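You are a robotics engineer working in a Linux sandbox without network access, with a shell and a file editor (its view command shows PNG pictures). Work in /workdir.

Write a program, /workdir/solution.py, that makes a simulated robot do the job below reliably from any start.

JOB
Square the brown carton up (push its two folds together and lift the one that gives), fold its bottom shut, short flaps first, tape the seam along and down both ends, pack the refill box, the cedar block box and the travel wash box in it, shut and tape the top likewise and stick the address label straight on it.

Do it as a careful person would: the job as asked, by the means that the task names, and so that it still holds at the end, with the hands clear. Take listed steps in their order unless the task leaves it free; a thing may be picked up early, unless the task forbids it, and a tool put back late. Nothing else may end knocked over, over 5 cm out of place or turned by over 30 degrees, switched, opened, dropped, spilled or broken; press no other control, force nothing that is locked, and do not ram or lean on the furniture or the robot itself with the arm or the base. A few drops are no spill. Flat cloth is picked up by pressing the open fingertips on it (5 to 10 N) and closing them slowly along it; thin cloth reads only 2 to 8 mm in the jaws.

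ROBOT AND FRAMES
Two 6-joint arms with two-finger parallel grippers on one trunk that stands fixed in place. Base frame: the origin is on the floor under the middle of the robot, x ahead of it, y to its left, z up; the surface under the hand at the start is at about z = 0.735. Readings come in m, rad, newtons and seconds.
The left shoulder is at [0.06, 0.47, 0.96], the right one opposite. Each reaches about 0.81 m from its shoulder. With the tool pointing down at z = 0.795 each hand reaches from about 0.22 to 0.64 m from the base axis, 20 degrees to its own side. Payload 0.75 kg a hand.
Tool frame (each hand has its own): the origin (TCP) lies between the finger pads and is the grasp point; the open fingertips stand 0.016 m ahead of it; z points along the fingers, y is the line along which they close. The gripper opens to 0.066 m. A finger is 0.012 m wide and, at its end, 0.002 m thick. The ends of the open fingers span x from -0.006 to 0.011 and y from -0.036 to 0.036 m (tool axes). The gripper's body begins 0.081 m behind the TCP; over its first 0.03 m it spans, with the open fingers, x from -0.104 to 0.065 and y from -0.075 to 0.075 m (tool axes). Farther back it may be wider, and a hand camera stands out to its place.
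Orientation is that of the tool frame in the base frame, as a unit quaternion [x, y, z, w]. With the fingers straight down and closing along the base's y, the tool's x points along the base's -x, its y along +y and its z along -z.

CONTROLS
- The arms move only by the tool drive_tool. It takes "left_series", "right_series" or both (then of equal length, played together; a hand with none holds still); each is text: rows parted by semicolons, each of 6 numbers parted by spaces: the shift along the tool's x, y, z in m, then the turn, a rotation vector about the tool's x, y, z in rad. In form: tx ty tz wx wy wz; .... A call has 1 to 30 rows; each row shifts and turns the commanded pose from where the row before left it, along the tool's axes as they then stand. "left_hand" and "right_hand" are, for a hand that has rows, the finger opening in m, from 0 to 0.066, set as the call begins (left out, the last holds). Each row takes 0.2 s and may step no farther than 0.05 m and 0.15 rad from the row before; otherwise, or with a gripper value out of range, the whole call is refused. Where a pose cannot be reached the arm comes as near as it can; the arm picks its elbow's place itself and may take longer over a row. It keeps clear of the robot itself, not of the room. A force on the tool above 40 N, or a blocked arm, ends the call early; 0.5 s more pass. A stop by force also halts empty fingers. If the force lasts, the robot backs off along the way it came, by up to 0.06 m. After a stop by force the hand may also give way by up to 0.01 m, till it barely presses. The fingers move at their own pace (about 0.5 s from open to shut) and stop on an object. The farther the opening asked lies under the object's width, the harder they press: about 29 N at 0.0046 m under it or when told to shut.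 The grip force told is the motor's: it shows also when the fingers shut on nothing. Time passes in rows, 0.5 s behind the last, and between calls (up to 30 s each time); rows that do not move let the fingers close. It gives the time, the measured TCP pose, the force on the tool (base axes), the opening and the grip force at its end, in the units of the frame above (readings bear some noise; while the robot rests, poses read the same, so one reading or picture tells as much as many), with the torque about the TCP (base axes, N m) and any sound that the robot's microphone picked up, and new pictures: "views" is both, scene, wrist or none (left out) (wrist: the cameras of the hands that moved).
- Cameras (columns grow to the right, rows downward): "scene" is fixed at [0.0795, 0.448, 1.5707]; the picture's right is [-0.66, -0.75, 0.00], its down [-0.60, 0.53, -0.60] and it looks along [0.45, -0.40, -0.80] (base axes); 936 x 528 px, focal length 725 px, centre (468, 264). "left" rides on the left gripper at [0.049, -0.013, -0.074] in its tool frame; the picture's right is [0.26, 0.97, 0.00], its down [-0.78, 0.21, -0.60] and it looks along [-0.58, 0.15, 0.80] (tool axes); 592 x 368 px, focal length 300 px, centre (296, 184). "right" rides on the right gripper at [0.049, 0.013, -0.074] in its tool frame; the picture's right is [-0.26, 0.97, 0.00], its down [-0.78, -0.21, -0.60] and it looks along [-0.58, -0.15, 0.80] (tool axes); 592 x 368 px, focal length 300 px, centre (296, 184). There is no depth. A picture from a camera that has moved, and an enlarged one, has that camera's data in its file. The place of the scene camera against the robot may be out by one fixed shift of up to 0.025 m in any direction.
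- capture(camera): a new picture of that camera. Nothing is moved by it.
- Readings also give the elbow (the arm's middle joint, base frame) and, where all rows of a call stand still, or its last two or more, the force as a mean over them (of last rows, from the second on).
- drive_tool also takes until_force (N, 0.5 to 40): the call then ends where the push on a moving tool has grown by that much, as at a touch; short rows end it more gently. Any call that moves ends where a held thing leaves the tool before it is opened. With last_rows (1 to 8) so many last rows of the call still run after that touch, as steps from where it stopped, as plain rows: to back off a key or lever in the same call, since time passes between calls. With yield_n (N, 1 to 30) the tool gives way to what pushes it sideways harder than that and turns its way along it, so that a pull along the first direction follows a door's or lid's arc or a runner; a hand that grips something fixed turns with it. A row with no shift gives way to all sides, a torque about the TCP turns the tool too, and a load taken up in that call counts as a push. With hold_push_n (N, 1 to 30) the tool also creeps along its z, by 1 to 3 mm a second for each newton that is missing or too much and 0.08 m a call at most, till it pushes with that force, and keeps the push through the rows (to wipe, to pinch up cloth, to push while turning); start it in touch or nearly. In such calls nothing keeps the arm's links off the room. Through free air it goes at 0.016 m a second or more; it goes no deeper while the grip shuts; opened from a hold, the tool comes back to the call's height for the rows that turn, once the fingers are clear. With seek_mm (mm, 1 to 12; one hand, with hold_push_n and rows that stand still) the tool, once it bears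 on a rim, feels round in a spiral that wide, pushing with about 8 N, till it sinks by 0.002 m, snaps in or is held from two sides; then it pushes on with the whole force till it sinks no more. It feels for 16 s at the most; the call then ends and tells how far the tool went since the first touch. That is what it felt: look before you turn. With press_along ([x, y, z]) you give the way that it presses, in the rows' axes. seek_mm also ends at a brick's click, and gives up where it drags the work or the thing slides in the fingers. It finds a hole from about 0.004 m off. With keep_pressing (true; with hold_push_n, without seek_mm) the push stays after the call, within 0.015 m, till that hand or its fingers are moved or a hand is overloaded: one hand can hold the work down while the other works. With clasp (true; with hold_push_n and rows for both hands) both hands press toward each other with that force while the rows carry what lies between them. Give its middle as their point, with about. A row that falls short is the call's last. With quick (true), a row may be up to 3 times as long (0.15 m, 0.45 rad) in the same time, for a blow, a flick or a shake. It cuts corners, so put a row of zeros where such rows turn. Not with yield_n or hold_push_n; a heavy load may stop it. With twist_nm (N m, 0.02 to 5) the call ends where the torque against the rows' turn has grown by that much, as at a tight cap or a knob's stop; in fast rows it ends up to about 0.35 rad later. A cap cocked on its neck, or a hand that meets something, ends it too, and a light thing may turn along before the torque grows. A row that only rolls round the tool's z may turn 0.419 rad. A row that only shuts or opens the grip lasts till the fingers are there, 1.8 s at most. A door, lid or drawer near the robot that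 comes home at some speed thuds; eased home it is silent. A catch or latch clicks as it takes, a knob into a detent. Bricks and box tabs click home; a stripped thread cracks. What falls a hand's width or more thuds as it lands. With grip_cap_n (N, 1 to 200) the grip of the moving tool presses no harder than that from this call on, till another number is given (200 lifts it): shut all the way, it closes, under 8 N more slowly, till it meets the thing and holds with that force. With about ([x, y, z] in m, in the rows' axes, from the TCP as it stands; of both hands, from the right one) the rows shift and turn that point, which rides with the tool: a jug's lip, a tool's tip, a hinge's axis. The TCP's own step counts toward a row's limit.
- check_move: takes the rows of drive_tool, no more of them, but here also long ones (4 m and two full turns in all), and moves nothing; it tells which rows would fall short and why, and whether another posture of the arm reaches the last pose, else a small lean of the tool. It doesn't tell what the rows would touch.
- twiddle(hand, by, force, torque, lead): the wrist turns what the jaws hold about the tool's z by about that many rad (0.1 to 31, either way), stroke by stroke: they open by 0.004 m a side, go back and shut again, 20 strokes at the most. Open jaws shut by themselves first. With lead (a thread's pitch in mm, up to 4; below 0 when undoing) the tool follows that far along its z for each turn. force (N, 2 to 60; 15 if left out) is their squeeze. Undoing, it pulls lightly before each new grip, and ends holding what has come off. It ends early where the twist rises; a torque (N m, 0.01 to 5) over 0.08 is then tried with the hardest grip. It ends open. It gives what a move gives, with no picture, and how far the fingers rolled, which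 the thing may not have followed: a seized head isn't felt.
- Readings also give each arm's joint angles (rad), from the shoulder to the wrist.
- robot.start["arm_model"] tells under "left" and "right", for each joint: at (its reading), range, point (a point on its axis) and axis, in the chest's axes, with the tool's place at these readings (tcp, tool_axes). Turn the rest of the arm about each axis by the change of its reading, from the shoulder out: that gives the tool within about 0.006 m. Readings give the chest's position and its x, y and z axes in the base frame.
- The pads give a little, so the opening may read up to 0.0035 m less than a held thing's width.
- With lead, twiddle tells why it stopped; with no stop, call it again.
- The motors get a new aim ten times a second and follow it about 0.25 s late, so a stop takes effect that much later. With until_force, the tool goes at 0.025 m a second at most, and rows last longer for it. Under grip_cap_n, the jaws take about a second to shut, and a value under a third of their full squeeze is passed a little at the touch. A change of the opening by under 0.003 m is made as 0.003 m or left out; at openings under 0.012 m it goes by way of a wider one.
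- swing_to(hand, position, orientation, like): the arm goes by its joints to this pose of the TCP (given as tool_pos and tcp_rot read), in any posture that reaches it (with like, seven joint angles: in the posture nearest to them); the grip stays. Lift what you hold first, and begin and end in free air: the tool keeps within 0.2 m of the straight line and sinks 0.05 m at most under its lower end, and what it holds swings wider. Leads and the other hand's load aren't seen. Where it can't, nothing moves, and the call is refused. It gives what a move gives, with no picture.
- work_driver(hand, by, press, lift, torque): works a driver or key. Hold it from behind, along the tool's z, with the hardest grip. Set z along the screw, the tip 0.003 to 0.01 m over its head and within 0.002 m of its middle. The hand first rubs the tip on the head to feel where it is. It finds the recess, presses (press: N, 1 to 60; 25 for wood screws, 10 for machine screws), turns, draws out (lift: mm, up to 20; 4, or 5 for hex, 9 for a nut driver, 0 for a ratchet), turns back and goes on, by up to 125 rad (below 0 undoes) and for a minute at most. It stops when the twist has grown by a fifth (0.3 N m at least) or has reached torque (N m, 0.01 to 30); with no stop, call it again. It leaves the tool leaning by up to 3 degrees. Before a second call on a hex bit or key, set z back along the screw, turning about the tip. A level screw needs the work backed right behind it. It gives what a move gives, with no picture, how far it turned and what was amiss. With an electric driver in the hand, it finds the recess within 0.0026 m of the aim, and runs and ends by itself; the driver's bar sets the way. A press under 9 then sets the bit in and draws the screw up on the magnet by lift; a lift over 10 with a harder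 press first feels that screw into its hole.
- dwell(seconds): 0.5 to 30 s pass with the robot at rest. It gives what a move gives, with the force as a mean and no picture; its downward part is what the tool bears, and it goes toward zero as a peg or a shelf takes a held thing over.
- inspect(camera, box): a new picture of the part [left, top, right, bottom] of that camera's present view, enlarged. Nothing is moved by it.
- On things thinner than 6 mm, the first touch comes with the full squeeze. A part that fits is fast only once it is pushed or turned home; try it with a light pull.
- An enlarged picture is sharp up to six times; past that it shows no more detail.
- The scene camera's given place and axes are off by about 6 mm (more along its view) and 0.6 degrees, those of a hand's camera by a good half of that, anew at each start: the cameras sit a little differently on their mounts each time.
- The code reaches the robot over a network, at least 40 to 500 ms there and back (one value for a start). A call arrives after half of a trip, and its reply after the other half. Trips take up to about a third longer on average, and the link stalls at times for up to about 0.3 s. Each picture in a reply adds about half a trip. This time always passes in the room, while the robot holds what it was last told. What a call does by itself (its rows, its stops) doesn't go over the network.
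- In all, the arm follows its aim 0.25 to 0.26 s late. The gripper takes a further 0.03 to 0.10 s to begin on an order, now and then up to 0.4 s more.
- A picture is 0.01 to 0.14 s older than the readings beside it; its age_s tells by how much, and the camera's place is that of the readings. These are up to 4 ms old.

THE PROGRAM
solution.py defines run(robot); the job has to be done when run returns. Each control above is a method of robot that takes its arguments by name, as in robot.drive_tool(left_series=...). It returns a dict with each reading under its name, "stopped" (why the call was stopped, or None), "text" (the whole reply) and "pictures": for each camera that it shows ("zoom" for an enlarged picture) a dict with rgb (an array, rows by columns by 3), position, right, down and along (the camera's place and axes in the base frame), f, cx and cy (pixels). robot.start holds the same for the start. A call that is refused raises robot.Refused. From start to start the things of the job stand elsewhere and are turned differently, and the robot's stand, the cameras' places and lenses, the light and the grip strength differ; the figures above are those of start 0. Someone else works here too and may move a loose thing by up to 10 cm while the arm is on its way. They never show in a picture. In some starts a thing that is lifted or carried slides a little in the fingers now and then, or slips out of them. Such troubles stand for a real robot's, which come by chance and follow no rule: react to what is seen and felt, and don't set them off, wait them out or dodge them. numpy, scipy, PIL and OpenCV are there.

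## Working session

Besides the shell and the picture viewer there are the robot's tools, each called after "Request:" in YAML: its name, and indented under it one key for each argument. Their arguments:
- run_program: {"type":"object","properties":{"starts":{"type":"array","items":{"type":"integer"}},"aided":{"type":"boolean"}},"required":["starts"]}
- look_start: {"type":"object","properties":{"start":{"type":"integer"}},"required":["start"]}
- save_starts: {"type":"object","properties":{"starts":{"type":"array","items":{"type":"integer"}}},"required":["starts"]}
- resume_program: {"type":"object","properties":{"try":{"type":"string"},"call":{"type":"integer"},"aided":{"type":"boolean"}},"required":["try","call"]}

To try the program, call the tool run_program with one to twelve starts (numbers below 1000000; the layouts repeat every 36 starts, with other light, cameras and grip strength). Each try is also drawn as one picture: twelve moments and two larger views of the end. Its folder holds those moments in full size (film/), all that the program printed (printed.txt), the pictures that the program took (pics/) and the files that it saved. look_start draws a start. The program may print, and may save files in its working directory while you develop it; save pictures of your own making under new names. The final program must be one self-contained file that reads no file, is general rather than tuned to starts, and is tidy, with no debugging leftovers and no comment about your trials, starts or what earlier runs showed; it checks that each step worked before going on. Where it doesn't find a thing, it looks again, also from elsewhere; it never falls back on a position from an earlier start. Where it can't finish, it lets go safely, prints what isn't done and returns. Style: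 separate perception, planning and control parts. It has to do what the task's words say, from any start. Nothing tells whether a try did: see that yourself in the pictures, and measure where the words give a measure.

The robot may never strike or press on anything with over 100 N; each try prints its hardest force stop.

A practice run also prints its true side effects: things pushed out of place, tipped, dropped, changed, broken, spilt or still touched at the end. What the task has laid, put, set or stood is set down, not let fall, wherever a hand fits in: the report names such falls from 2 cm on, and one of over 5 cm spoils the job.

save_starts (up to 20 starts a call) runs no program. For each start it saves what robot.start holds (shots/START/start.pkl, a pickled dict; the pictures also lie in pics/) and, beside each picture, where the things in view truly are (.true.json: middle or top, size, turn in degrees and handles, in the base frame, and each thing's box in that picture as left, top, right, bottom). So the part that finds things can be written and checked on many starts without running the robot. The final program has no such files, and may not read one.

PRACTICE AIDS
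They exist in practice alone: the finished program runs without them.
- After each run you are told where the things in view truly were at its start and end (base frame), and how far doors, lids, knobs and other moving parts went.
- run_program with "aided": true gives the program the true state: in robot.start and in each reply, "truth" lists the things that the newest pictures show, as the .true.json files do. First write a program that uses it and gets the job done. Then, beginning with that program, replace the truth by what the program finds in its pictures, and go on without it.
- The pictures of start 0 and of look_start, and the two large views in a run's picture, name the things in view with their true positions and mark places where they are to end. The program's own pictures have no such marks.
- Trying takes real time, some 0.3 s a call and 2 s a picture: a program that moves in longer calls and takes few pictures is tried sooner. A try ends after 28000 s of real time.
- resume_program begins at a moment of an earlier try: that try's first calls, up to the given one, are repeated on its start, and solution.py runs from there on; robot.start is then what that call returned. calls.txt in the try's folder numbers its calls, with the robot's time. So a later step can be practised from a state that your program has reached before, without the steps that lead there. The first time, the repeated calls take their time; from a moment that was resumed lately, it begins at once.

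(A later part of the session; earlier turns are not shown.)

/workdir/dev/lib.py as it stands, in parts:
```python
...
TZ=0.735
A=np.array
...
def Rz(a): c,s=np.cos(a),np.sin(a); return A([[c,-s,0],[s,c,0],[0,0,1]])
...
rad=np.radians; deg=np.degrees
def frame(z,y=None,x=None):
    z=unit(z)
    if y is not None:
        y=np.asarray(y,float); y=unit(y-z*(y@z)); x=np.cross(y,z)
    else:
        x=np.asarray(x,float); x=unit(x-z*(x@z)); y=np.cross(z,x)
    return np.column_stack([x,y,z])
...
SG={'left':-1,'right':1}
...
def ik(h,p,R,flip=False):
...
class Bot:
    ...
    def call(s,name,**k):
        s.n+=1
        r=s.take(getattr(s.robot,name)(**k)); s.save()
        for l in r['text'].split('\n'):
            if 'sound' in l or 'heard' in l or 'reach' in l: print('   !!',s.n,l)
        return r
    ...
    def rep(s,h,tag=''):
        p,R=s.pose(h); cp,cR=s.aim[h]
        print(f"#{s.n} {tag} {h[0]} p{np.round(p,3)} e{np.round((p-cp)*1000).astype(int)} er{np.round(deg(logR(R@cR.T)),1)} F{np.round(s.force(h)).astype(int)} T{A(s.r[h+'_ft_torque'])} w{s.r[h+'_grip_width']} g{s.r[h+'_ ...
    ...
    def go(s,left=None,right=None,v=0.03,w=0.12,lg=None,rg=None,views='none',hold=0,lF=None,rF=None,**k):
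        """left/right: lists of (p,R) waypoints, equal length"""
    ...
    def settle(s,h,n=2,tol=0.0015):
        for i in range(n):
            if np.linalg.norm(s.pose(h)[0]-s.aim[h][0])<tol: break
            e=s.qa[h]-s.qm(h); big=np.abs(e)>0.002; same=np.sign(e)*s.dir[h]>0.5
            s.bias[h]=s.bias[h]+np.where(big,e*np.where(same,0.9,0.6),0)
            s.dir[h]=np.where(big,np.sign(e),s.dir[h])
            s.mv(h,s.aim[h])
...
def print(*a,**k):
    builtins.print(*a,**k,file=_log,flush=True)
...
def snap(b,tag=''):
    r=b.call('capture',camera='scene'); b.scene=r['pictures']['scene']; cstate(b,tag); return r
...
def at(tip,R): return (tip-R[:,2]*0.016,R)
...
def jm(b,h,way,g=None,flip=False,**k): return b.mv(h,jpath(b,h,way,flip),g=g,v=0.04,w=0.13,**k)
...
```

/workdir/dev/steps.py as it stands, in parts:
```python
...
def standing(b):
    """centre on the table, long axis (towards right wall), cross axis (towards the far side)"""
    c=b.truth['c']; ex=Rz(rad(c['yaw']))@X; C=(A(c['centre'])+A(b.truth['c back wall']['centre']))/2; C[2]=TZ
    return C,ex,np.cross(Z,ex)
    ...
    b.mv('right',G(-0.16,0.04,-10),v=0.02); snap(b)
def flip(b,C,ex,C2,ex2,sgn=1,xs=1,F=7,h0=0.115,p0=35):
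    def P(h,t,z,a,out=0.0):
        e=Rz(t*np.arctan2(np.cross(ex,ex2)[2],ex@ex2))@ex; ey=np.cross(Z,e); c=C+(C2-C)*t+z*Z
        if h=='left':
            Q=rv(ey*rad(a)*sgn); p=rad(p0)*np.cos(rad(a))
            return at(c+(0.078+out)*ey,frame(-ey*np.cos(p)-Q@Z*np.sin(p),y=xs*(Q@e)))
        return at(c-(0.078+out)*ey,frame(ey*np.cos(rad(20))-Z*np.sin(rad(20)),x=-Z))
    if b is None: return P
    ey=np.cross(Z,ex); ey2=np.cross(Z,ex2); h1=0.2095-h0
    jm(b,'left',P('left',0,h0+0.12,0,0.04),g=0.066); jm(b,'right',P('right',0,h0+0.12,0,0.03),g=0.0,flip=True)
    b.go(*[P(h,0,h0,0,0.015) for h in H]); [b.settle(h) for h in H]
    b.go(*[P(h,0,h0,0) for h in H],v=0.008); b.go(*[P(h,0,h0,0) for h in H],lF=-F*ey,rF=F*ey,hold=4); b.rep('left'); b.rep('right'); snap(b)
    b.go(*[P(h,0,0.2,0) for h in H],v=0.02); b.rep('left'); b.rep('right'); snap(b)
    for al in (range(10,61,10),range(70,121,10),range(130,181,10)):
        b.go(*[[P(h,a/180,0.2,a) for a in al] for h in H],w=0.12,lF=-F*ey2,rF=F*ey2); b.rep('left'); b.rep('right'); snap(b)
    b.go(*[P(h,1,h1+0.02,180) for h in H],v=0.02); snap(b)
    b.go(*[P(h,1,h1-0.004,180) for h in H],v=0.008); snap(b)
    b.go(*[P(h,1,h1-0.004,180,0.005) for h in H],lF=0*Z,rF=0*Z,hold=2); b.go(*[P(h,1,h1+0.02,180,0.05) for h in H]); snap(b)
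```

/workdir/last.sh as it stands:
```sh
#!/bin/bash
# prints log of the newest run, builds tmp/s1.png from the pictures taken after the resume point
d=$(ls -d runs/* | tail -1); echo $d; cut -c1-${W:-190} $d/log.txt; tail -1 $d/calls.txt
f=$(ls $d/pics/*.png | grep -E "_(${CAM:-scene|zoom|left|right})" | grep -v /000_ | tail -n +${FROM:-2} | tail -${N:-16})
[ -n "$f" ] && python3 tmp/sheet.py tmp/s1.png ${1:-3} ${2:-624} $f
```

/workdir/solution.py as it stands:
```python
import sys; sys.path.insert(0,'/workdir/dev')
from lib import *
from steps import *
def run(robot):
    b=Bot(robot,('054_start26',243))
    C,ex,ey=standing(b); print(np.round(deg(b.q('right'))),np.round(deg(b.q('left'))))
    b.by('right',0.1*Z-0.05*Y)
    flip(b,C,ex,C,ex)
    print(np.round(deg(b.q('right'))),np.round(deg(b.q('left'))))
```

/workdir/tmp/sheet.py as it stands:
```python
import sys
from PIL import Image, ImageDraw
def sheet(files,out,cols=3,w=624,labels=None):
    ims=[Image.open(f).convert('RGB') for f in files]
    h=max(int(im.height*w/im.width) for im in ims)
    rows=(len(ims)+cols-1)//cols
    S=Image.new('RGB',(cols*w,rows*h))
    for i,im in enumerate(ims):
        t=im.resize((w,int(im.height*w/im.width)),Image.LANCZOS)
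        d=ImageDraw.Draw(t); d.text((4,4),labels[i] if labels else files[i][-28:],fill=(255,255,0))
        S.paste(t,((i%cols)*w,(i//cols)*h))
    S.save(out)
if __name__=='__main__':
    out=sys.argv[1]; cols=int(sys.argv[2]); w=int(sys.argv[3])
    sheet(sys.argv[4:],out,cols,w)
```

View /workdir/tmp/s1.png

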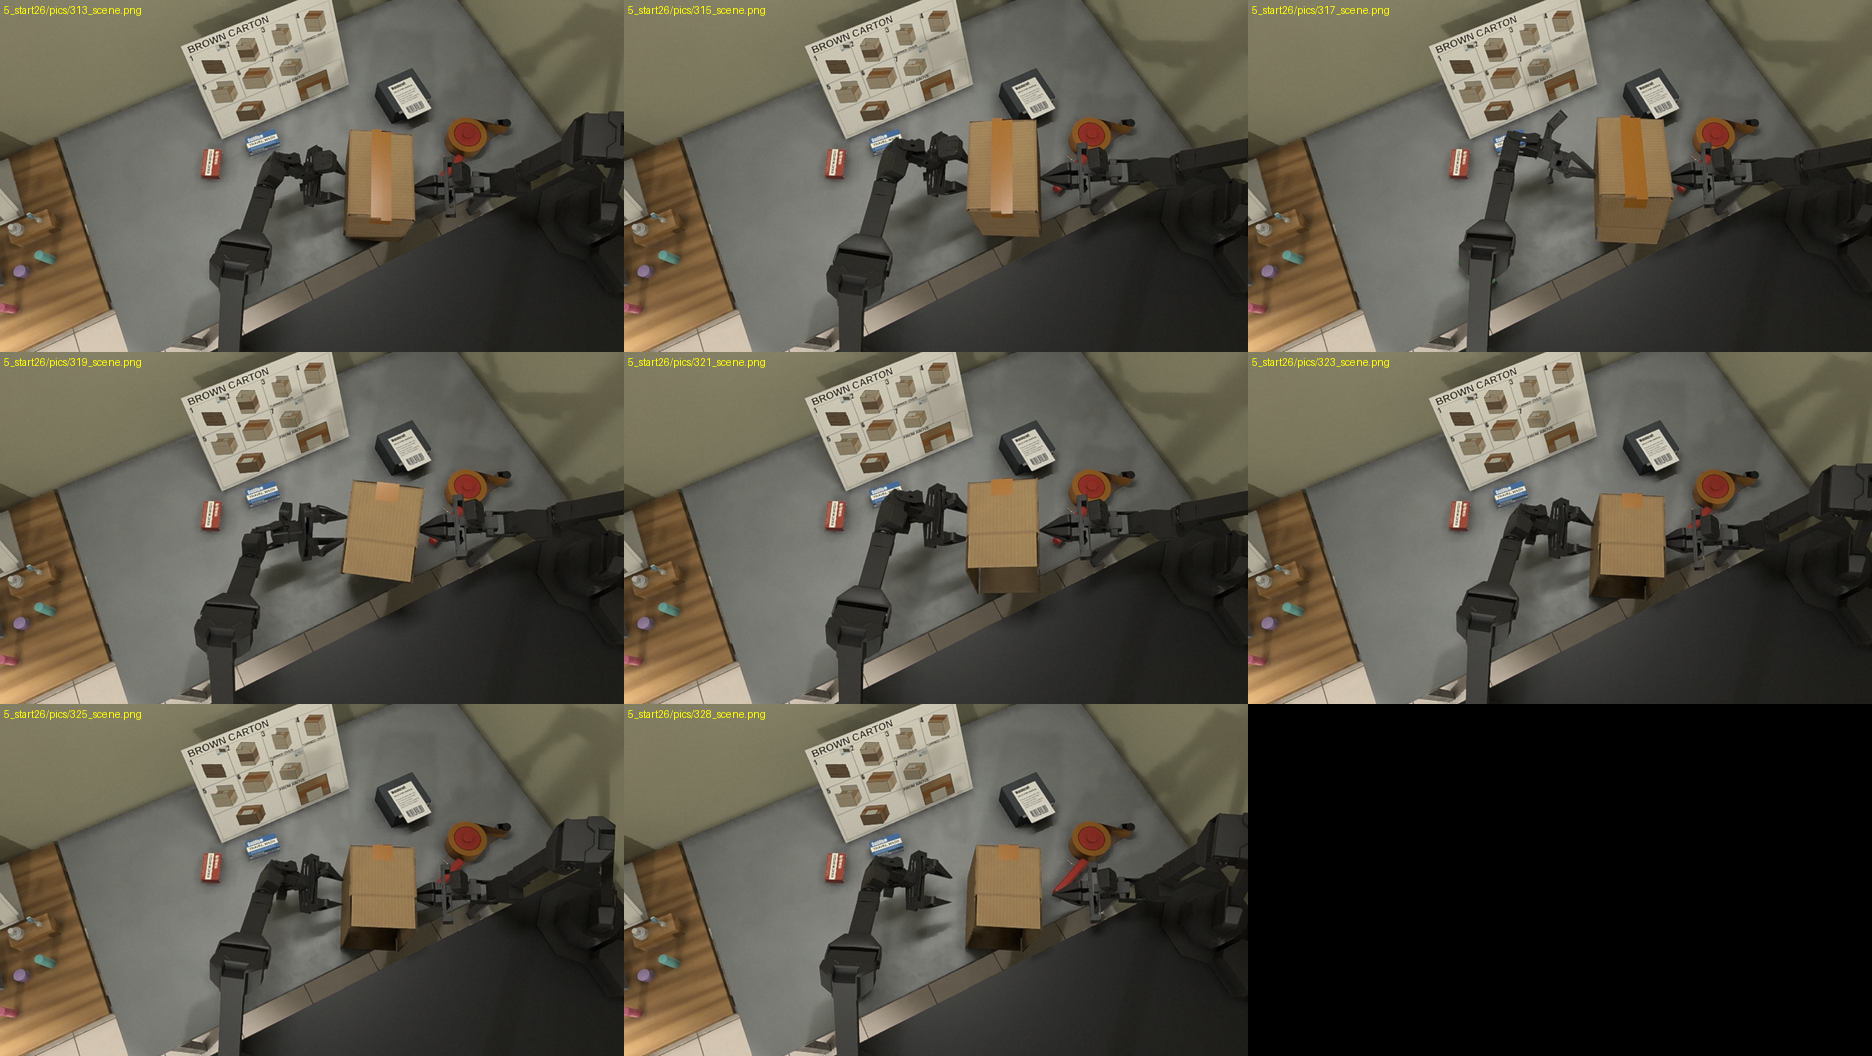

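```bash
cd /workdir
python3 - <<'E'
s=open('dev/steps.py').read()
s=s[:s.index('def flip(')]
s+='''def cpose(b,tag=''):
    o=[]
    for n in ('c','c back wall','c left wall','c right wall','c front top flap','c back top flap','c front bottom flap','c back bottom flap'):
        t=b.truth.get(n)
        if t and t['at']==b.n: o.append(''.join(w[0] for w in n.split())+str(t['centre']))
    print('    ',tag,' '.join(o))
def flip(b,C,ex,C2,ex2,sgn=1,F=8,h0=0.11,pitch={'left':30,'right':22},r0={'left':-20,'right':-95},turn=190):
    def P(h,t,z,a,out=0.0):
        e=Rz(t*np.arctan2(np.cross(ex,ex2)[2],ex@ex2))@ex; ey=np.cross(Z,e); c=C+(C2-C)*t+z*Z
        n=ey*SG[h]; p=rad(pitch[h])
        return at(c-(0.078+out)*n,frame(n*np.cos(p)-Z*np.sin(p),x=-Z)@Rz(SG[h]*sgn*rad(a+r0[h])))
    if b is None: return P
    ey=np.cross(Z,ex); ey2=np.cross(Z,ex2); h1=0.2095-h0
    jm(b,'left',P('left',0,h0+0.12,0,0.04),g=0.0); jm(b,'right',P('right',0,h0+0.12,0,0.03),g=0.0,flip=True)
    b.go(*[P(h,0,h0,0,0.015) for h in H]); [b.settle(h) for h in H]
    b.go(*[P(h,0,h0,0) for h in H],v=0.008); b.go(*[P(h,0,h0,0) for h in H],lF=-F*ey,rF=F*ey,hold=4); b.rep('left'); b.rep('right'); snap(b); cpose(b)
    b.go(*[P(h,0,0.2,0) for h in H],v=0.02); b.rep('left'); b.rep('right'); snap(b); cpose(b)
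    for al in np.linspace(0,turn,19)[1:].reshape(3,6):
        b.go(*[[P(h,a/turn,0.2,a) for a in al] for h in H],w=0.12,lF=-F*ey2,rF=F*ey2); b.rep('left'); b.rep('right'); snap(b); cpose(b)
    b.go(*[P(h,1,h1+0.02,turn) for h in H],v=0.02); snap(b); cpose(b)
    b.go(*[P(h,1,h1-0.004,turn) for h in H],v=0.008); snap(b); cpose(b)
    b.go(*[P(h,1,h1-0.004,turn,0.005) for h in H],lF=0*Z,rF=0*Z,hold=2); b.go(*[P(h,1,h1+0.02,turn,0.05) for h in H]); snap(b); cpose(b)
'''
open('dev/steps.py','w').write(s)
E
cat > tmp/t.py <<'E'
import sys; sys.path.insert(0,'/workdir/dev')
from lib import *
from steps import *
C=A([0.356,-0.048,TZ]); ex=Rz(rad(-29))@X; ey=np.cross(Z,ex)
P=flip(None,C,ex,C,ex)
for a in range(0,191,38): print(a,np.round(deg(ik('left',*P('left',0,0.2,a)))),np.round(deg(ik('right',*P('right',0,0.2,a),True))))
E
python3 tmp/t.py; python3 dev/dry.py 054_start26 243
```

```text
0 [  34.   39.   73.   63.   75. -127.] [ 48.   1. 143. -22. -34. -81.]
38 [ 34.  39.  73.  63.  75. -89.] [ 48.   1. 143. -22. -34. -43.]
76 [ 34.  39.  73.  63.  75. -51.] [ 48.   1. 143. -22. -34.  -5.]
114 [ 34.  39.  73.  63.  75. -13.] [ 48.   1. 143. -22. -34.  33.]
152 [34. 39. 73. 63. 75. 25.] [ 48.   1. 143. -22. -34.  71.]
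190 [34. 39. 73. 63. 75. 63.] [ 48.   1. 143. -22. -34. 109.]
dry ok
```

Request:
resume_program:
  try: "054_start26"
  call: 243
  aided: true

```text
start 26: the program crashed; ended at 374 s after 24 calls; force stops 1, the hardest at 46 N; side effects: parcel back is still touched; parcel front bottom is still touched; picture: runs/056_start26/film.png
truly, at the start (base frame, m): brown carton middle [0.435, 0.12, 0.737], turned -90.0 degrees; refill box middle [0.344, 0.383, 0.755], turned -164.0 degrees; brown carton inside top [0.375, 0.12, 0.813], turned -90.0 degrees; cedar block box middle [0.652, 0.31, 0.75], turned 152.0 degrees; travel wash box middle [0.649, 0.154, 0.752], turned -96.0 degrees; address label middle [0.565, -0.275, 0.81], turned -90.0 degrees; brown carton back bottom flap middle [0.331, -0.03, 0.746], turned to 0.0 degrees (shut 90.0, open 0.0); brown carton back wall middle [0.435, -0.03, 0.746], turned to 178.0 degrees (shut 90.0, open 0.0); brown carton front bottom flap middle [0.331, 0.12, 0.737], turned to 0.0 degrees (shut 90.0, open 0.0); brown carton left bottom flap middle [0.335, 0.155, 0.743], turned to 0.0 degrees (shut 90.0, open 0.0); brown carton back top flap middle [0.539, -0.03, 0.746], turned to 0.0 degrees (shut 90.0, open 0.0); brown carton left wall middle [0.435, 0.155, 0.743], turned to 2.0 degrees (shut 90.0, open 0.0); red tape gun middle [0.383, -0.316, 0.764], turned -70.0 degrees; brown carton left top flap middle [0.535, 0.155, 0.743], turned to 0.0 degrees (shut 90.0, open 0.0); brown carton front top flap middle [0.539, 0.12, 0.737], turned to 0.0 degrees (shut 90.0, open 0.0); label feeder middle [0.591, -0.275, 0.772], turned -90.0 degrees
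truly, at the end (base frame, m): brown carton middle [0.305, -0.129, 0.876], turned -30.0 degrees; refill box middle [0.344, 0.383, 0.755], turned -164.0 degrees; brown carton inside top [0.343, -0.063, 0.936], turned -30.0 degrees; cedar block box middle [0.652, 0.31, 0.75], turned 152.0 degrees; travel wash box middle [0.649, 0.154, 0.752], turned -96.0 degrees; address label middle [0.565, -0.275, 0.81], turned -90.0 degrees; brown carton front bottom flap middle [0.324, -0.096, 0.942], turned to 90.2 degrees (shut 90.0, open 0.0); brown carton back wall middle [0.387, 0.001, 0.876], turned to 92.5 degrees (shut 90.0, open 0.0); brown carton back bottom flap middle [0.368, -0.032, 0.943], turned to 89.4 degrees (shut 90.0, open 0.0); brown carton left bottom flap middle [0.281, -0.029, 0.937], turned to 91.8 degrees (shut 90.0, open 0.0); brown carton right bottom flap middle [0.411, -0.099, 0.938], turned to 90.8 degrees (shut 90.0, open 0.0); brown carton back top flap middle [0.387, 0.001, 0.773], turned to 0.1 degrees (shut 90.0, open 0.0); brown carton left wall middle [0.249, -0.009, 0.876], turned to 87.5 degrees (shut 90.0, open 0.0); brown carton right wall middle [0.443, -0.119, 0.876], turned to 87.5 degrees (shut 90.0, open 0.0); brown carton left top flap middle [0.249, -0.009, 0.777], turned to 0.0 degrees (shut 90.0, open 0.0); red tape gun middle [0.377, -0.341, 0.764], turned -69.0 degrees
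truly, parts that move: brown carton back bottom flap turns from 90 (shut) to 0 (open) degrees: 0 at the start, 0 to 89.4 on the way, 89.4 at the end; brown carton back wall turns from 90 (shut) to 0 (open) degrees: 178 at the start, 92.5 to 178 on the way, 92.5 at the end; brown carton front bottom flap turns from 90 (shut) to 0 (open) degrees: 0 at the start, 0 to 90.2 on the way, 90.2 at the end; brown carton left bottom flap turns from 90 (shut) to 0 (open) degrees: 0 at the start, 0 to 91.9 on the way, 91.8 at the end; brown carton back top flap turns from 90 (shut) to 0 (open) degrees: 0 at the start, 0 to 1.9 on the way, 0.1 at the end; brown carton left wall turns from 90 (shut) to 0 (open) degrees: 2 at the start, 2 to 87.5 on the way, 87.5 at the end; brown carton left top flap turns from 90 (shut) to 0 (open) degrees: 0 at the start, 0 to 0 on the way, 0 at the end; brown carton front top flap turns from 90 (shut) to 0 (open) degrees: 0 at the start, -0.5 to 1.4 on the way, -0.4 at the end
Traceback (most recent call last):
  File "solution.py", line 8, in run
    flip(b,C,ex,C,ex)
    ~~~~^^^^^^^^^^^^^
  File "/workdir/dev/steps.py", line 141, in flip
    b.go(*[P(h,1,h1-0.004,turn) for h in H],v=0.008); snap(b); cpose(b)
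    ~~~~^^^^^^^^^^^^^^^^^^^^^^^^^^^^^^^^^^^^^^^^^^^^
  File "/workdir/dev/lib.py", line 150, in go
    r=s.call('drive_tool',views=views if a+30>=N else 'none',**kw)
  File "/workdir/dev/lib.py", line 96, in call
    r=s.take(getattr(s.robot,name)(**k)); s.save()
             ~~~~~~~~~~~~~~~~~~~~~^^^^^
Refused: row 1 steps farther than a row can; nothing moved
```

```bash
cd /workdir; W=250 N=9 ./last.sh 3 624
```

```text
runs/056_start26
[14. 41. 67. 60. 91. 72.] [26. 32. 58. 45. 97. 83.]
#255  l p[0.406 0.031 0.851] e[ 3  0 -2] er[ 0.4 -0.3  0.1] F[3 9 1] T[ 0.03 -0.09  0.04] w0.0 g18 
#255  r p[ 0.314 -0.131  0.846] e[ 1  0 -5] er[-0.6  0.7 -0.3] F[ -5 -10   1] T[ 0.11 -0.02 -0.07] w0.0 g19 
  #256  C[0.318, -0.115, 0.877] y-29.0 t90 bbf=89.4 btf=1.1 bw=92.5 fbf=90.2 ftf=1.4 lbf=91.9 lw=87.5 rbf=90.9 rw=87.5
      c[0.318, -0.115, 0.877] cbw[0.399, 0.016, 0.876] clw[0.261, 0.005, 0.877] crw[0.456, -0.105, 0.877] cftf[0.319, -0.115, 0.773] cbtf[0.398, 0.014, 0.773] cfbf[0.337, -0.082, 0.942] cbbf[0.38, -0.018, 0.943]
#257  l p[0.4   0.03  0.939] e[-3 -1 -4] er[ 0.4  0.3 -0.3] F[ 1  2 -3] T[-0.05 -0.08 -0.03] w0.0 g18 
#257  r p[ 0.315 -0.128  0.943] e[2 2 2] er[ 0.3 -0.7 -0.1] F[ 0 -1 -3] T[ 0.   -0.05  0.02] w0.0 g19 
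  #258  C[0.303, -0.141, 0.876] y-28.0 t90 bbf=89.4 bw=92.5 fbf=90.2 ftf=1.4 lbf=91.8 lw=87.5 rbf=90.8 rw=87.5
      c[0.303, -0.141, 0.876] cbw[0.382, -0.009, 0.876] clw[0.244, -0.021, 0.876] crw[0.441, -0.128, 0.876] cftf[0.303, -0.14, 0.773] cbtf[0.382, -0.009, 0.773] cfbf[0.321, -0.107, 0.942] cbbf[0.364, -0.042, 0.943]
#259  l p[0.38  0.012 0.946] e[-24 -18   2] er[-0.4 -0.6 -3.3] F[ 2 -2 -2] T[ 0.   -0.13 -0.03] w0.0 g19 
#259  r p[ 0.315 -0.124  0.95 ] e[2 6 9] er[ 0.8 -1.3  0.9] F[ 0  0 -1] T[ 0.02 -0.02  0.03] w0.0 g20 
  #260  C[0.299, -0.139, 0.876] y-30.0 t90 bbf=89.4 bw=92.5 fbf=90.2 ftf=1.1 lbf=91.8 lw=87.5 rbf=90.8 rw=87.5
      c[0.299, -0.139, 0.876] cbw[0.38, -0.008, 0.876] clw[0.242, -0.018, 0.876] crw[0.437, -0.129, 0.876] cftf[0.299, -0.138, 0.773] cbtf[0.38, -0.009, 0.773] cfbf[0.318, -0.106, 0.942] cbbf[0.361, -0.042, 0.943]
#261  l p[0.379 0.013 0.946] e[-24 -18   3] er[-0.3 -0.2 -3.5] F[ 0 -2 -1] T[-0.01 -0.03 -0.08] w0.0 g19 
#261  r p[ 0.314 -0.123  0.95 ] e[ 0  8 10] er[ 0.9 -1.5  1.1] F[ 0  2 -1] T[-0.12  0.01  0.04] w0.0 g20 
  #262  C[0.299, -0.139, 0.876] y-30.0 t90 bbf=89.4 bw=92.5 fbf=90.2 ftf=1.1 lbf=91.8 lw=87.5 rbf=90.8 rw=87.5
      c[0.299, -0.139, 0.876] cbw[0.38, -0.008, 0.876] clw[0.242, -0.018, 0.876] crw[0.437, -0.129, 0.876] cftf[0.299, -0.138, 0.773] cbtf[0.38, -0.009, 0.773] cfbf[0.318, -0.106, 0.942] cbbf[0.361, -0.042, 0.943]
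#263  l p[0.379 0.013 0.947] e[-24 -18   4] er[-0.4 -0.3 -3.3] F[-2  1 -1] T[-0.01 -0.02 -0.07] w0.0 g19 
#263  r p[ 0.316 -0.124  0.95 ] e[3 7 9] er[ 1.  -1.3  0.3] F[ 0  0 -1] T[-0.05  0.   -0.02] w0.0 g20 
  #264  C[0.298, -0.14, 0.876] y-29.0 t90 bbf=89.4 bw=92.5 fbf=90.2 ftf=1.1 lbf=91.8 lw=87.5 rbf=90.8 rw=87.5
      c[0.298, -0.14, 0.876] cbw[0.379, -0.009, 0.876] clw[0.241, -0.02, 0.876] crw[0.436, -0.129, 0.876] cftf[0.299, -0.14, 0.773] cbtf[0.379, -0.009, 0.773] cfbf[0.317, -0.107, 0.942] cbbf[0.36, -0.043, 0.943]
STOP stopped in row 5 (right hand): the force on the tool passed its limit at 46 N (the readings are from after the stop); the commanded pose is now the measured one
  #266  C[0.305, -0.129, 0.876] y-30.0 t90 bbf=89.4 bw=92.5 fbf=90.2 ftf=-0.4 lbf=91.8 lw=87.5 rbf=90.8 rw=87.5
      c[0.305, -0.129, 0.876] cbw[0.387, 0.001, 0.876] clw[0.249, -0.009, 0.876] crw[0.443, -0.119, 0.876] cftf[0.305, -0.129, 0.773] cbtf[0.387, 0.001, 0.773] cfbf[0.324, -0.096, 0.942] cbbf[0.368, -0.032, 0.943]
LONG ROW 0.018924412904885505 0.19060476264865325
266 374.0 s capture
```

View /workdir/tmp/s1.png

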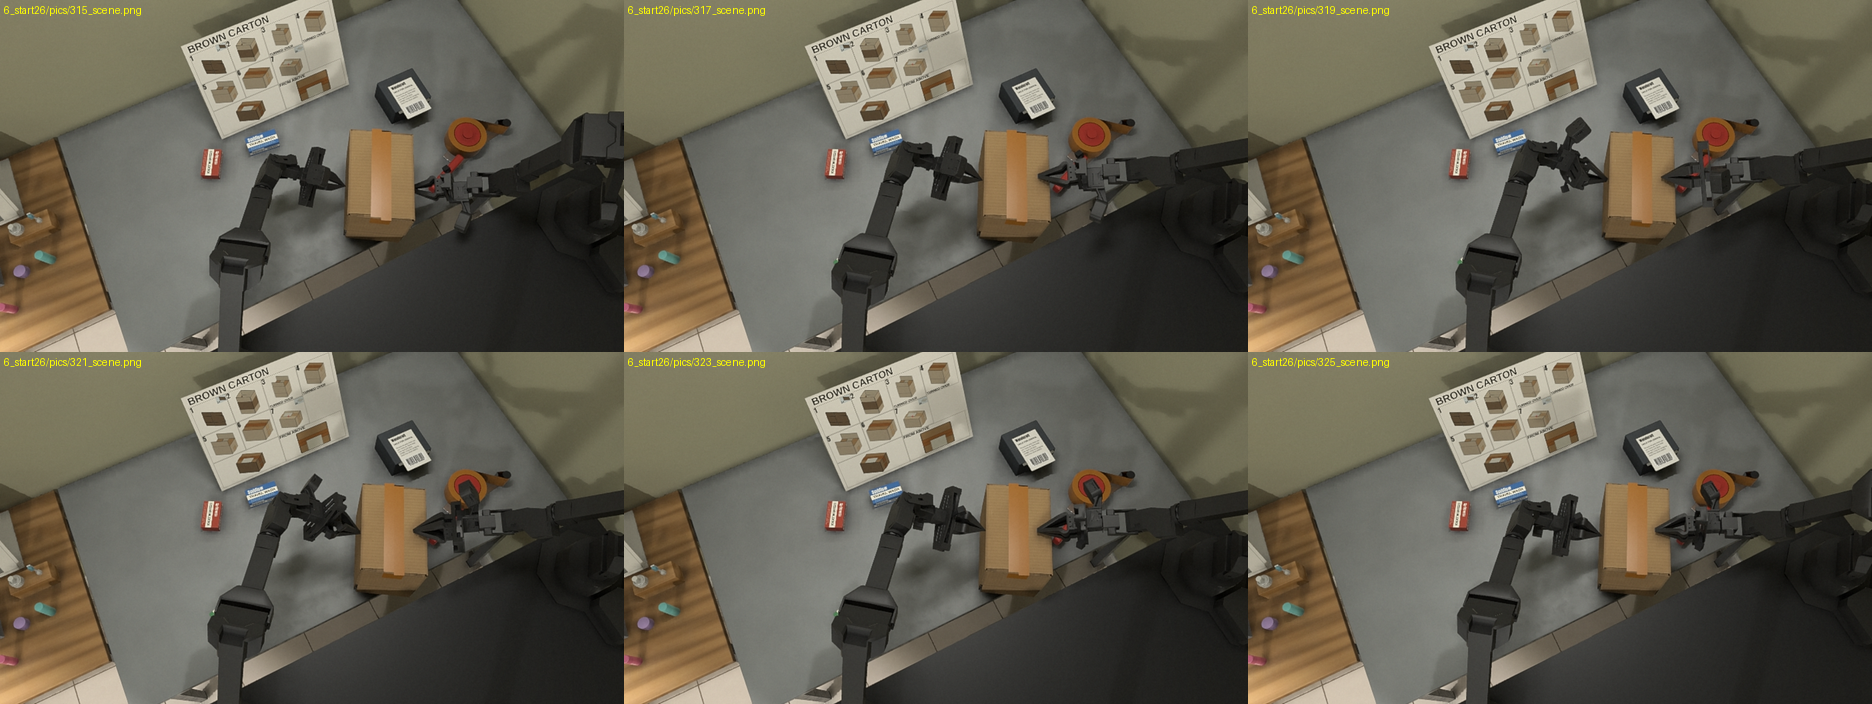

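```bash
cd /workdir; ls runs/056_start26/film; tail -26 runs/056_start26/calls.txt | cut -c1-80; python3 tmp/sheet.py tmp/s1.png 3 624 $(ls runs/056_start26/film/*.png | tail -9 | head -6)
```

```text
00_330s.png
01_351s.png
02_351s.png
03_359s.png
04_362s.png
05_365s.png
06_365s.png
07_369s.png
08_372s.png
09_374s.png
10_374s.png
11_374s.png
241 329.0 s drive_tool
242 330.4 s drive_tool
243 330.6 s capture
244 332.2 s drive_tool
245 339.0 s drive_tool
246 340.6 s drive_tool
247 347.5 s drive_tool
248 350.6 s drive_tool
249 352.4 s drive_tool
250 353.3 s drive_tool
251 354.3 s drive_tool
252 355.2 s drive_tool
253 356.3 s drive_tool
254 357.4 s drive_tool
255 359.2 s drive_tool
256 359.5 s capture
257 361.3 s drive_tool
258 361.6 s capture
259 364.8 s drive_tool
260 365.0 s capture
261 368.3 s drive_tool
262 368.5 s capture
263 371.8 s drive_tool
264 372.0 s capture
265 373.7 s drive_tool
266 374.0 s capture
```

View /workdir/tmp/s1.png

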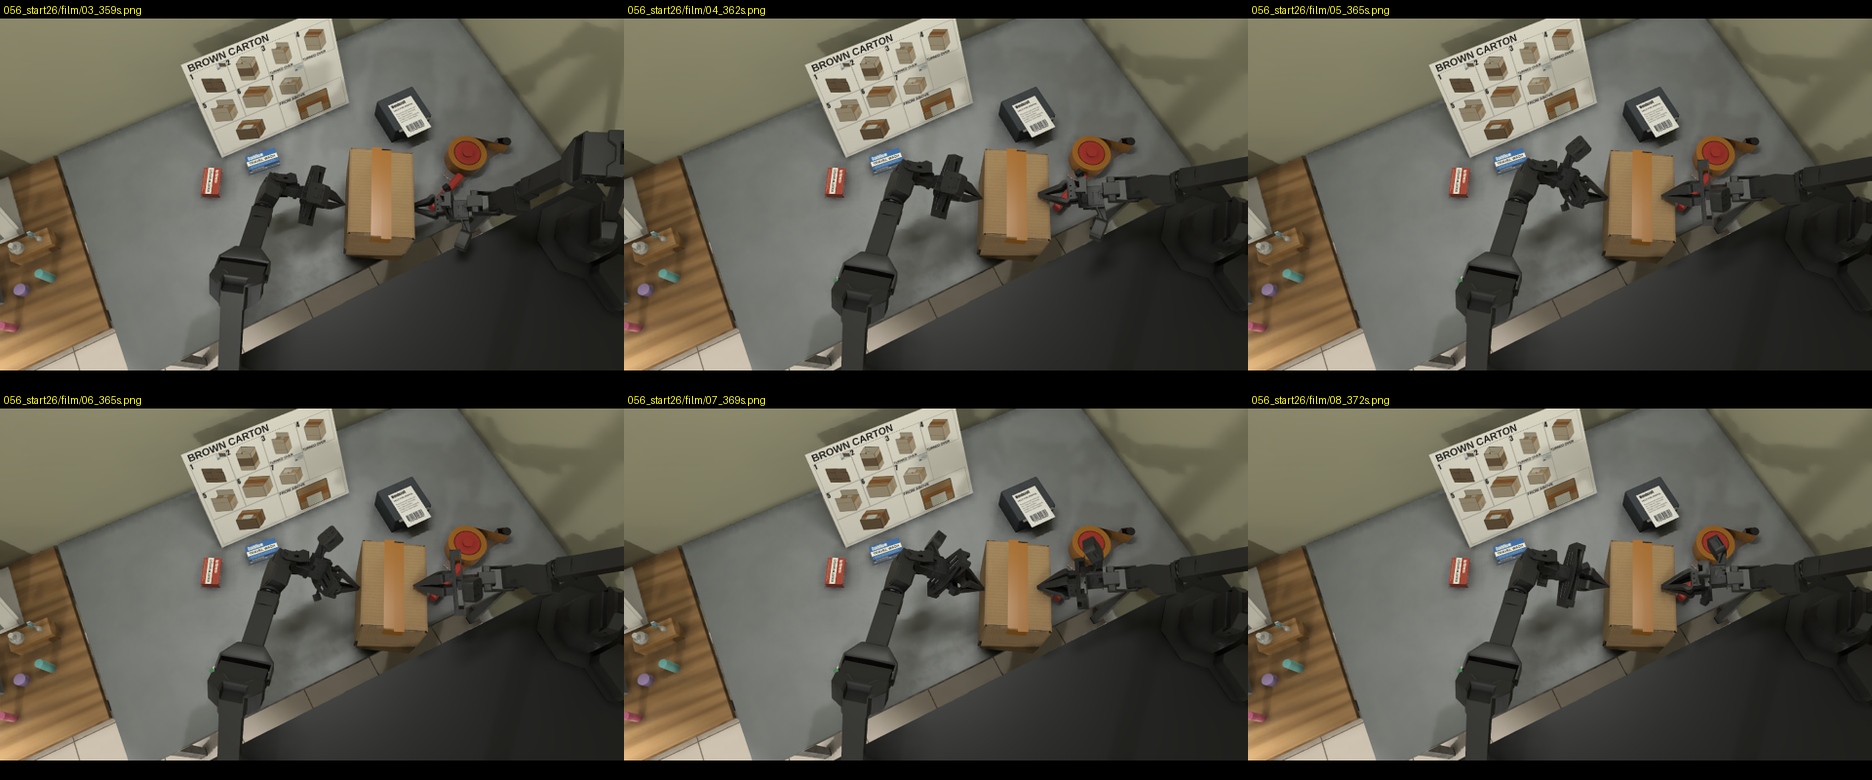

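```bash
cd /workdir; cat > solution.py <<'E'
import sys; sys.path.insert(0,'/workdir/dev')
from lib import *
from steps import *
def run(robot):
    b=Bot(robot,('056_start26',255))
    C,ex,ey=standing(b); P=flip(None,C,ex,C,ex)
    for z in (0.12,0.135,0.15,0.17,0.19):
        b.go(*[P(h,0,z,0) for h in H],v=0.005); b.rep('left'); b.rep('right'); snap(b); cpose(b)
        if z in(0.12,0.15): b.call('capture',camera='left'); b.call('capture',camera='right')
    b.call('dwell',seconds=3); snap(b); cpose(b)
E
```

```text
(no output)
```

Request:
resume_program:
  try: "056_start26"
  call: 255
  aided: true

```text
start 26: the program ran to its end; ended at 373 s after 16 calls; force stops 0; side effects: parcel is still touched; parcel back is still touched; picture: runs/057_start26/film.png
truly, at the start (base frame, m): brown carton middle [0.435, 0.12, 0.737], turned -90.0 degrees; refill box middle [0.344, 0.383, 0.755], turned -164.0 degrees; brown carton inside top [0.375, 0.12, 0.813], turned -90.0 degrees; cedar block box middle [0.652, 0.31, 0.75], turned 152.0 degrees; travel wash box middle [0.649, 0.154, 0.752], turned -96.0 degrees; address label middle [0.565, -0.275, 0.81], turned -90.0 degrees; brown carton back bottom flap middle [0.331, -0.03, 0.746], turned to 0.0 degrees (shut 90.0, open 0.0); brown carton back wall middle [0.435, -0.03, 0.746], turned to 178.0 degrees (shut 90.0, open 0.0); brown carton front bottom flap middle [0.331, 0.12, 0.737], turned to 0.0 degrees (shut 90.0, open 0.0); brown carton left bottom flap middle [0.335, 0.155, 0.743], turned to 0.0 degrees (shut 90.0, open 0.0); brown carton back top flap middle [0.539, -0.03, 0.746], turned to 0.0 degrees (shut 90.0, open 0.0); brown carton left wall middle [0.435,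 0.155, 0.743], turned to 2.0 degrees (shut 90.0, open 0.0); red tape gun middle [0.383, -0.316, 0.764], turned -70.0 degrees; brown carton left top flap middle [0.535, 0.155, 0.743], turned to 0.0 degrees (shut 90.0, open 0.0); brown carton front top flap middle [0.539, 0.12, 0.737], turned to 0.0 degrees (shut 90.0, open 0.0); label feeder middle [0.591, -0.275, 0.772], turned -90.0 degrees
truly, at the end (base frame, m): brown carton middle [0.319, -0.116, 0.878], turned -29.0 degrees; brown carton inside top [0.357, -0.048, 0.937], turned -29.0 degrees; cedar block box middle [0.652, 0.31, 0.75], turned 152.0 degrees; travel wash box middle [0.649, 0.154, 0.752], turned -96.0 degrees; address label middle [0.565, -0.275, 0.81], turned -90.0 degrees; brown carton back wall middle [0.399, 0.015, 0.876], turned to 92.5 degrees (shut 90.0, open 0.0); brown carton front bottom flap middle [0.338, -0.082, 0.943], turned to 90.2 degrees (shut 90.0, open 0.0); brown carton back bottom flap middle [0.381, -0.017, 0.943], turned to 89.4 degrees (shut 90.0, open 0.0); brown carton left bottom flap middle [0.294, -0.016, 0.938], turned to 91.9 degrees (shut 90.0, open 0.0); brown carton right bottom flap middle [0.425, -0.084, 0.938], turned to 90.9 degrees (shut 90.0, open 0.0); brown carton left wall middle [0.261, 0.004, 0.877], turned to 87.5 degrees (shut 90.0, open 0.0); brown carton right wall middle [0.457, -0.104, 0.877], turned to 87.5 degrees (shut 90.0, open 0.0); brown carton back top flap middle [0.398, 0.014, 0.773], turned to 0.7 degrees (shut 90.0, open 0.0); brown carton front top flap middle [0.319, -0.116, 0.774], turned to 1.3 degrees (shut 90.0, open 0.0); brown carton left top flap middle [0.261, 0.003, 0.777], turned to 0.0 degrees (shut 90.0, open 0.0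); red tape gun middle [0.377, -0.341, 0.764], turned -69.0 degrees
truly, parts that move: brown carton back bottom flap turns from 90 (shut) to 0 (open) degrees: 0 at the start, 0 to 89.4 on the way, 89.4 at the end; brown carton back wall turns from 90 (shut) to 0 (open) degrees: 178 at the start, 92.5 to 178 on the way, 92.5 at the end; brown carton front bottom flap turns from 90 (shut) to 0 (open) degrees: 0 at the start, 0 to 90.2 on the way, 90.2 at the end; brown carton left bottom flap turns from 90 (shut) to 0 (open) degrees: 0 at the start, 0 to 91.9 on the way, 91.9 at the end; brown carton back top flap turns from 90 (shut) to 0 (open) degrees: 0 at the start, 0 to 1.9 on the way, 0.7 at the end; brown carton left wall turns from 90 (shut) to 0 (open) degrees: 2 at the start, 2 to 87.5 on the way, 87.5 at the end; brown carton left top flap turns from 90 (shut) to 0 (open) degrees: 0 at the start, 0 to 0 on the way, 0 at the end; brown carton front top flap turns from 90 (shut) to 0 (open) degrees: 0 at the start, 0 to 1.4 on the way, 1.3 at the end
```

```bash
cd /workdir; W=130 N=10 ./last.sh 4 468
```

```text
runs/057_start26
#256  l p[0.407 0.032 0.86 ] e[ 4  2 -3] er[ 0.4 -0.2 -0. ] F[ 6  6 -3] T[ 0.02 -0.07  0.08] w0.0 g19 
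#256  r p[ 0.314 -0.129  0.86 ] e[ 1  2 -1] er[-0.  -0.2  0.2] F[-3 -5 -4] T[ 0.05 -0.04  0.  ] w0.0 g20 
  #257  C[0.32, -0.114, 0.88] y-29.0 t91 bbf=89.4 btf=0.8 bw=92.5 fbf=90.2 ftf=1.4 lbf=91.9 lw=87.5 rbf=90.9 rw=87.5
      c[0.32, -0.114, 0.88] cbw[0.4, 0.017, 0.876] clw[0.262, 0.006, 0.878] crw[0.458, -0.102, 0.878] cftf[0.32, -0.116, 0.776] cb
#260  l p[0.407 0.032 0.877] e[ 4  1 -1] er[ 0.1 -0.8 -0. ] F[10  5 -3] T[ 0.02 -0.11  0.09] w0.0 g19 
#260  r p[ 0.315 -0.129  0.874] e[ 2  2 -2] er[-0.1 -0.3 -0. ] F[-2 -6 -4] T[ 0.09 -0.05 -0.07] w0.0 g19 
  #261  C[0.32, -0.114, 0.88] y-29.0 t91 bbf=89.4 btf=0.8 bw=92.5 fbf=90.2 ftf=1.4 lbf=91.9 lw=87.5 rbf=90.9 rw=87.5
      c[0.32, -0.114, 0.88] cbw[0.4, 0.017, 0.876] clw[0.262, 0.005, 0.878] crw[0.458, -0.103, 0.878] cftf[0.319, -0.116, 0.776] c
#262  l p[0.406 0.033 0.889] e[ 3  3 -4] er[ 0.3 -0.2  0. ] F[ 5  5 -3] T[-0.02 -0.06  0.07] w0.0 g19 
#262  r p[ 0.315 -0.13   0.892] e[2 2 1] er[ 0.2 -0.6  0. ] F[-1 -3 -5] T[ 0.09 -0.08 -0.09] w0.0 g20 
  #263  C[0.32, -0.115, 0.879] y-29.0 t91 bbf=89.4 btf=0.8 bw=92.5 fbf=90.2 ftf=1.3 lbf=91.9 lw=87.5 rbf=90.9 rw=87.5
      c[0.32, -0.115, 0.879] cbw[0.4, 0.017, 0.876] clw[0.262, 0.005, 0.878] crw[0.458, -0.103, 0.878] cftf[0.319, -0.116, 0.776] 
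#266  l p[0.404 0.032 0.909] e[ 1  2 -4] er[ 0.5  0.1 -0.2] F[ 4  7 -4] T[-0.02 -0.06  0.04] w0.0 g18 
#266  r p[ 0.314 -0.13   0.911] e[0 1 0] er[-0.2 -0.   0. ] F[-4 -8 -4] T[ 0.05 -0.04 -0.06] w0.0 g20 
  #267  C[0.319, -0.116, 0.878] y-29.0 t91 bbf=89.4 btf=0.8 bw=92.5 fbf=90.2 ftf=1.3 lbf=91.9 lw=87.5 rbf=90.9 rw=87.5
      c[0.319, -0.116, 0.878] cbw[0.399, 0.016, 0.876] clw[0.261, 0.004, 0.877] crw[0.457, -0.104, 0.877] cftf[0.319, -0.116, 0.77
#268  l p[0.405 0.032 0.93 ] e[ 2  1 -3] er[ 0.4  0.1 -0.1] F[ 4  6 -3] T[-0.04 -0.06  0.07] w0.0 g19 
#268  r p[ 0.314 -0.131  0.932] e[0 0 1] er[ 0.1 -0.3  0. ] F[-4 -8 -3] T[ 0.05 -0.04 -0.08] w0.0 g20 
  #269  C[0.319, -0.116, 0.878] y-29.0 t90 bbf=89.4 btf=0.7 bw=92.5 fbf=90.2 ftf=1.3 lbf=91.9 lw=87.5 rbf=90.9 rw=87.5
      c[0.319, -0.116, 0.878] cbw[0.399, 0.015, 0.876] clw[0.261, 0.003, 0.877] crw[0.457, -0.104, 0.877] cftf[0.319, -0.116, 0.77
  #271  C[0.319, -0.116, 0.878] y-29.0 t91 bbf=89.4 btf=0.7 bw=92.5 fbf=90.2 ftf=1.3 lbf=91.9 lw=87.5 rbf=90.9 rw=87.5
      c[0.319, -0.116, 0.878] cbw[0.399, 0.015, 0.876] clw[0.261, 0.004, 0.877] crw[0.457, -0.104, 0.877] cftf[0.319, -0.116, 0.77
271 373.1 s capture
```

View /workdir/tmp/s1.png

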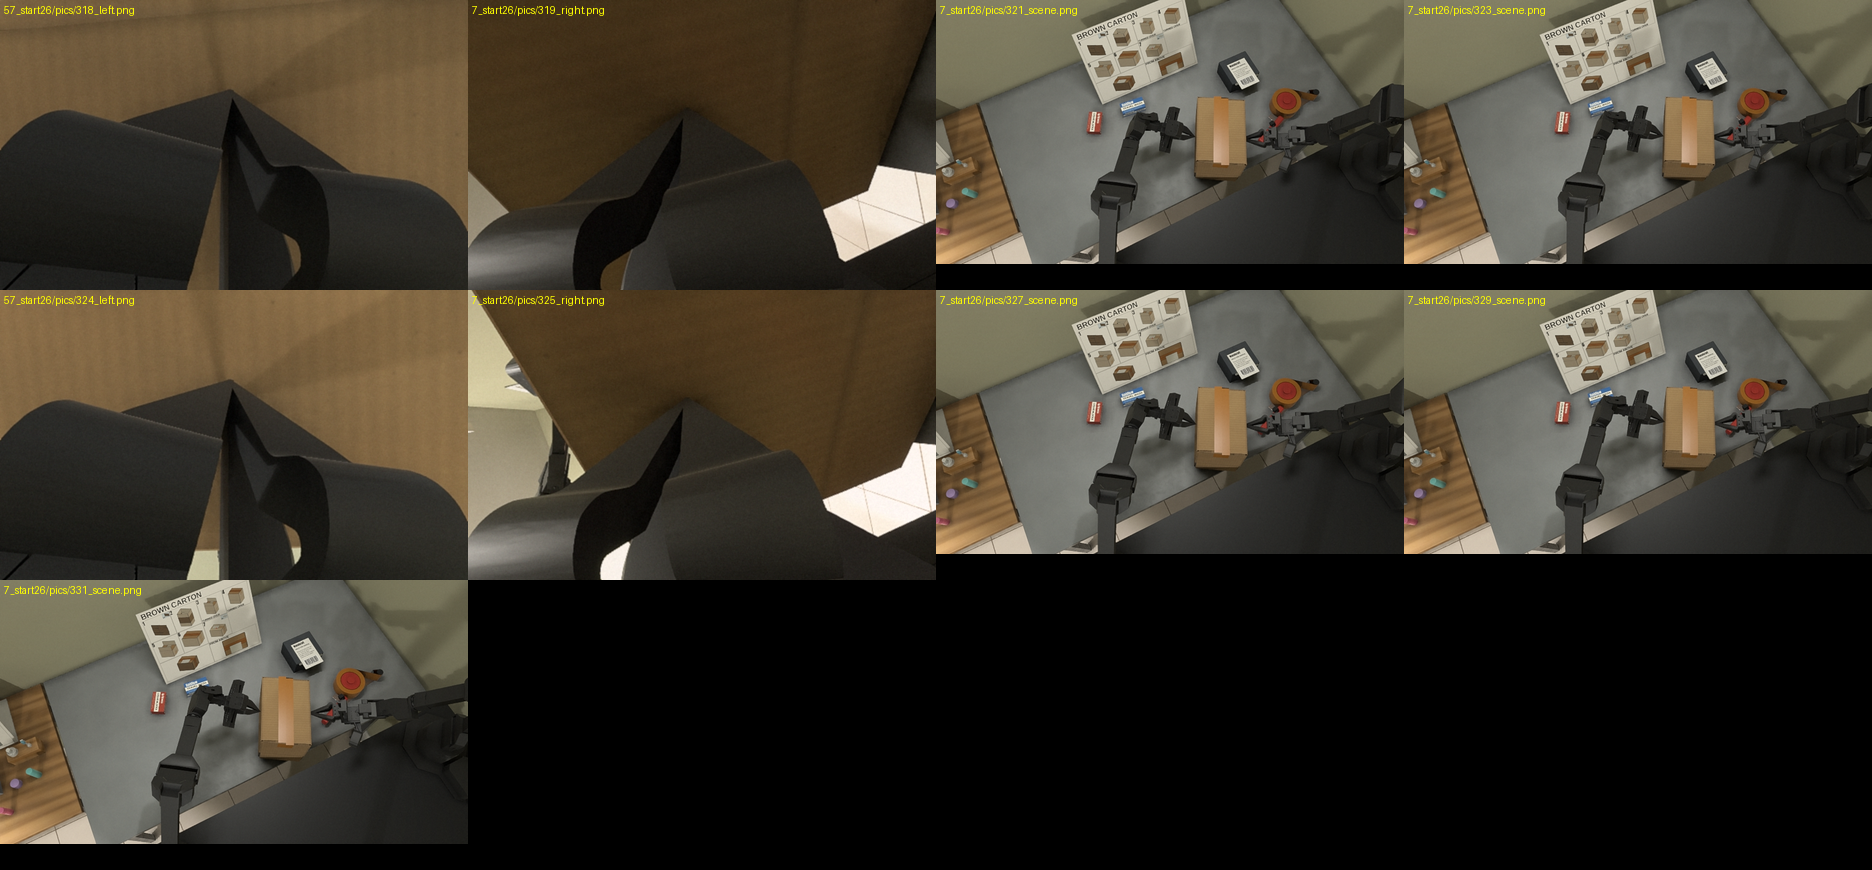

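```bash
cd /workdir; cat > solution.py <<'E'
import sys; sys.path.insert(0,'/workdir/dev')
from lib import *
from steps import *
def run(robot):
    b=Bot(robot,('056_start26',255))
    C,ex,ey=standing(b)
    def trial(P,F,tag):
        b.go(*[P(h,0,0.11,0) for h in H],lF=-F*ey,rF=F*ey,hold=4,v=0.008)
        b.go(*[P(h,0,0.135,0) for h in H],v=0.005); b.rep('left',tag); b.rep('right'); r=b.call('capture',camera='scene'); cpose(b)
        b.go(*[P(h,0,0.11,0) for h in H],v=0.005)
    P=flip(None,C,ex,C,ex)
    trial(P,12,'12'); trial(P,17,'17')
    b.go(*[P(h,0,0.11,0,0.01) for h in H],lF=0*Z,rF=0*Z,hold=3)
    P=flip(None,C,ex,C,ex,pitch={'left':20,'right':20},r0={'left':0,'right':0})
    b.go(*[P(h,0,0.11,0,0.01) for h in H]); trial(P,5,'p20 F5'); trial(P,8,'p20 F8')
    b.go(*[P(h,0,0.11,0,0.01) for h in H],lF=0*Z,rF=0*Z,hold=3)
    P=flip(None,C,ex,C,ex,pitch={'left':2,'right':2},r0={'left':0,'right':0})
    b.go(*[P(h,0,0.11,0,0.01) for h in H]); trial(P,5,'p2 F5'); trial(P,8,'p2 F8')
E
python3 dev/dry.py 056_start26 255
```

```text
dry ok
```

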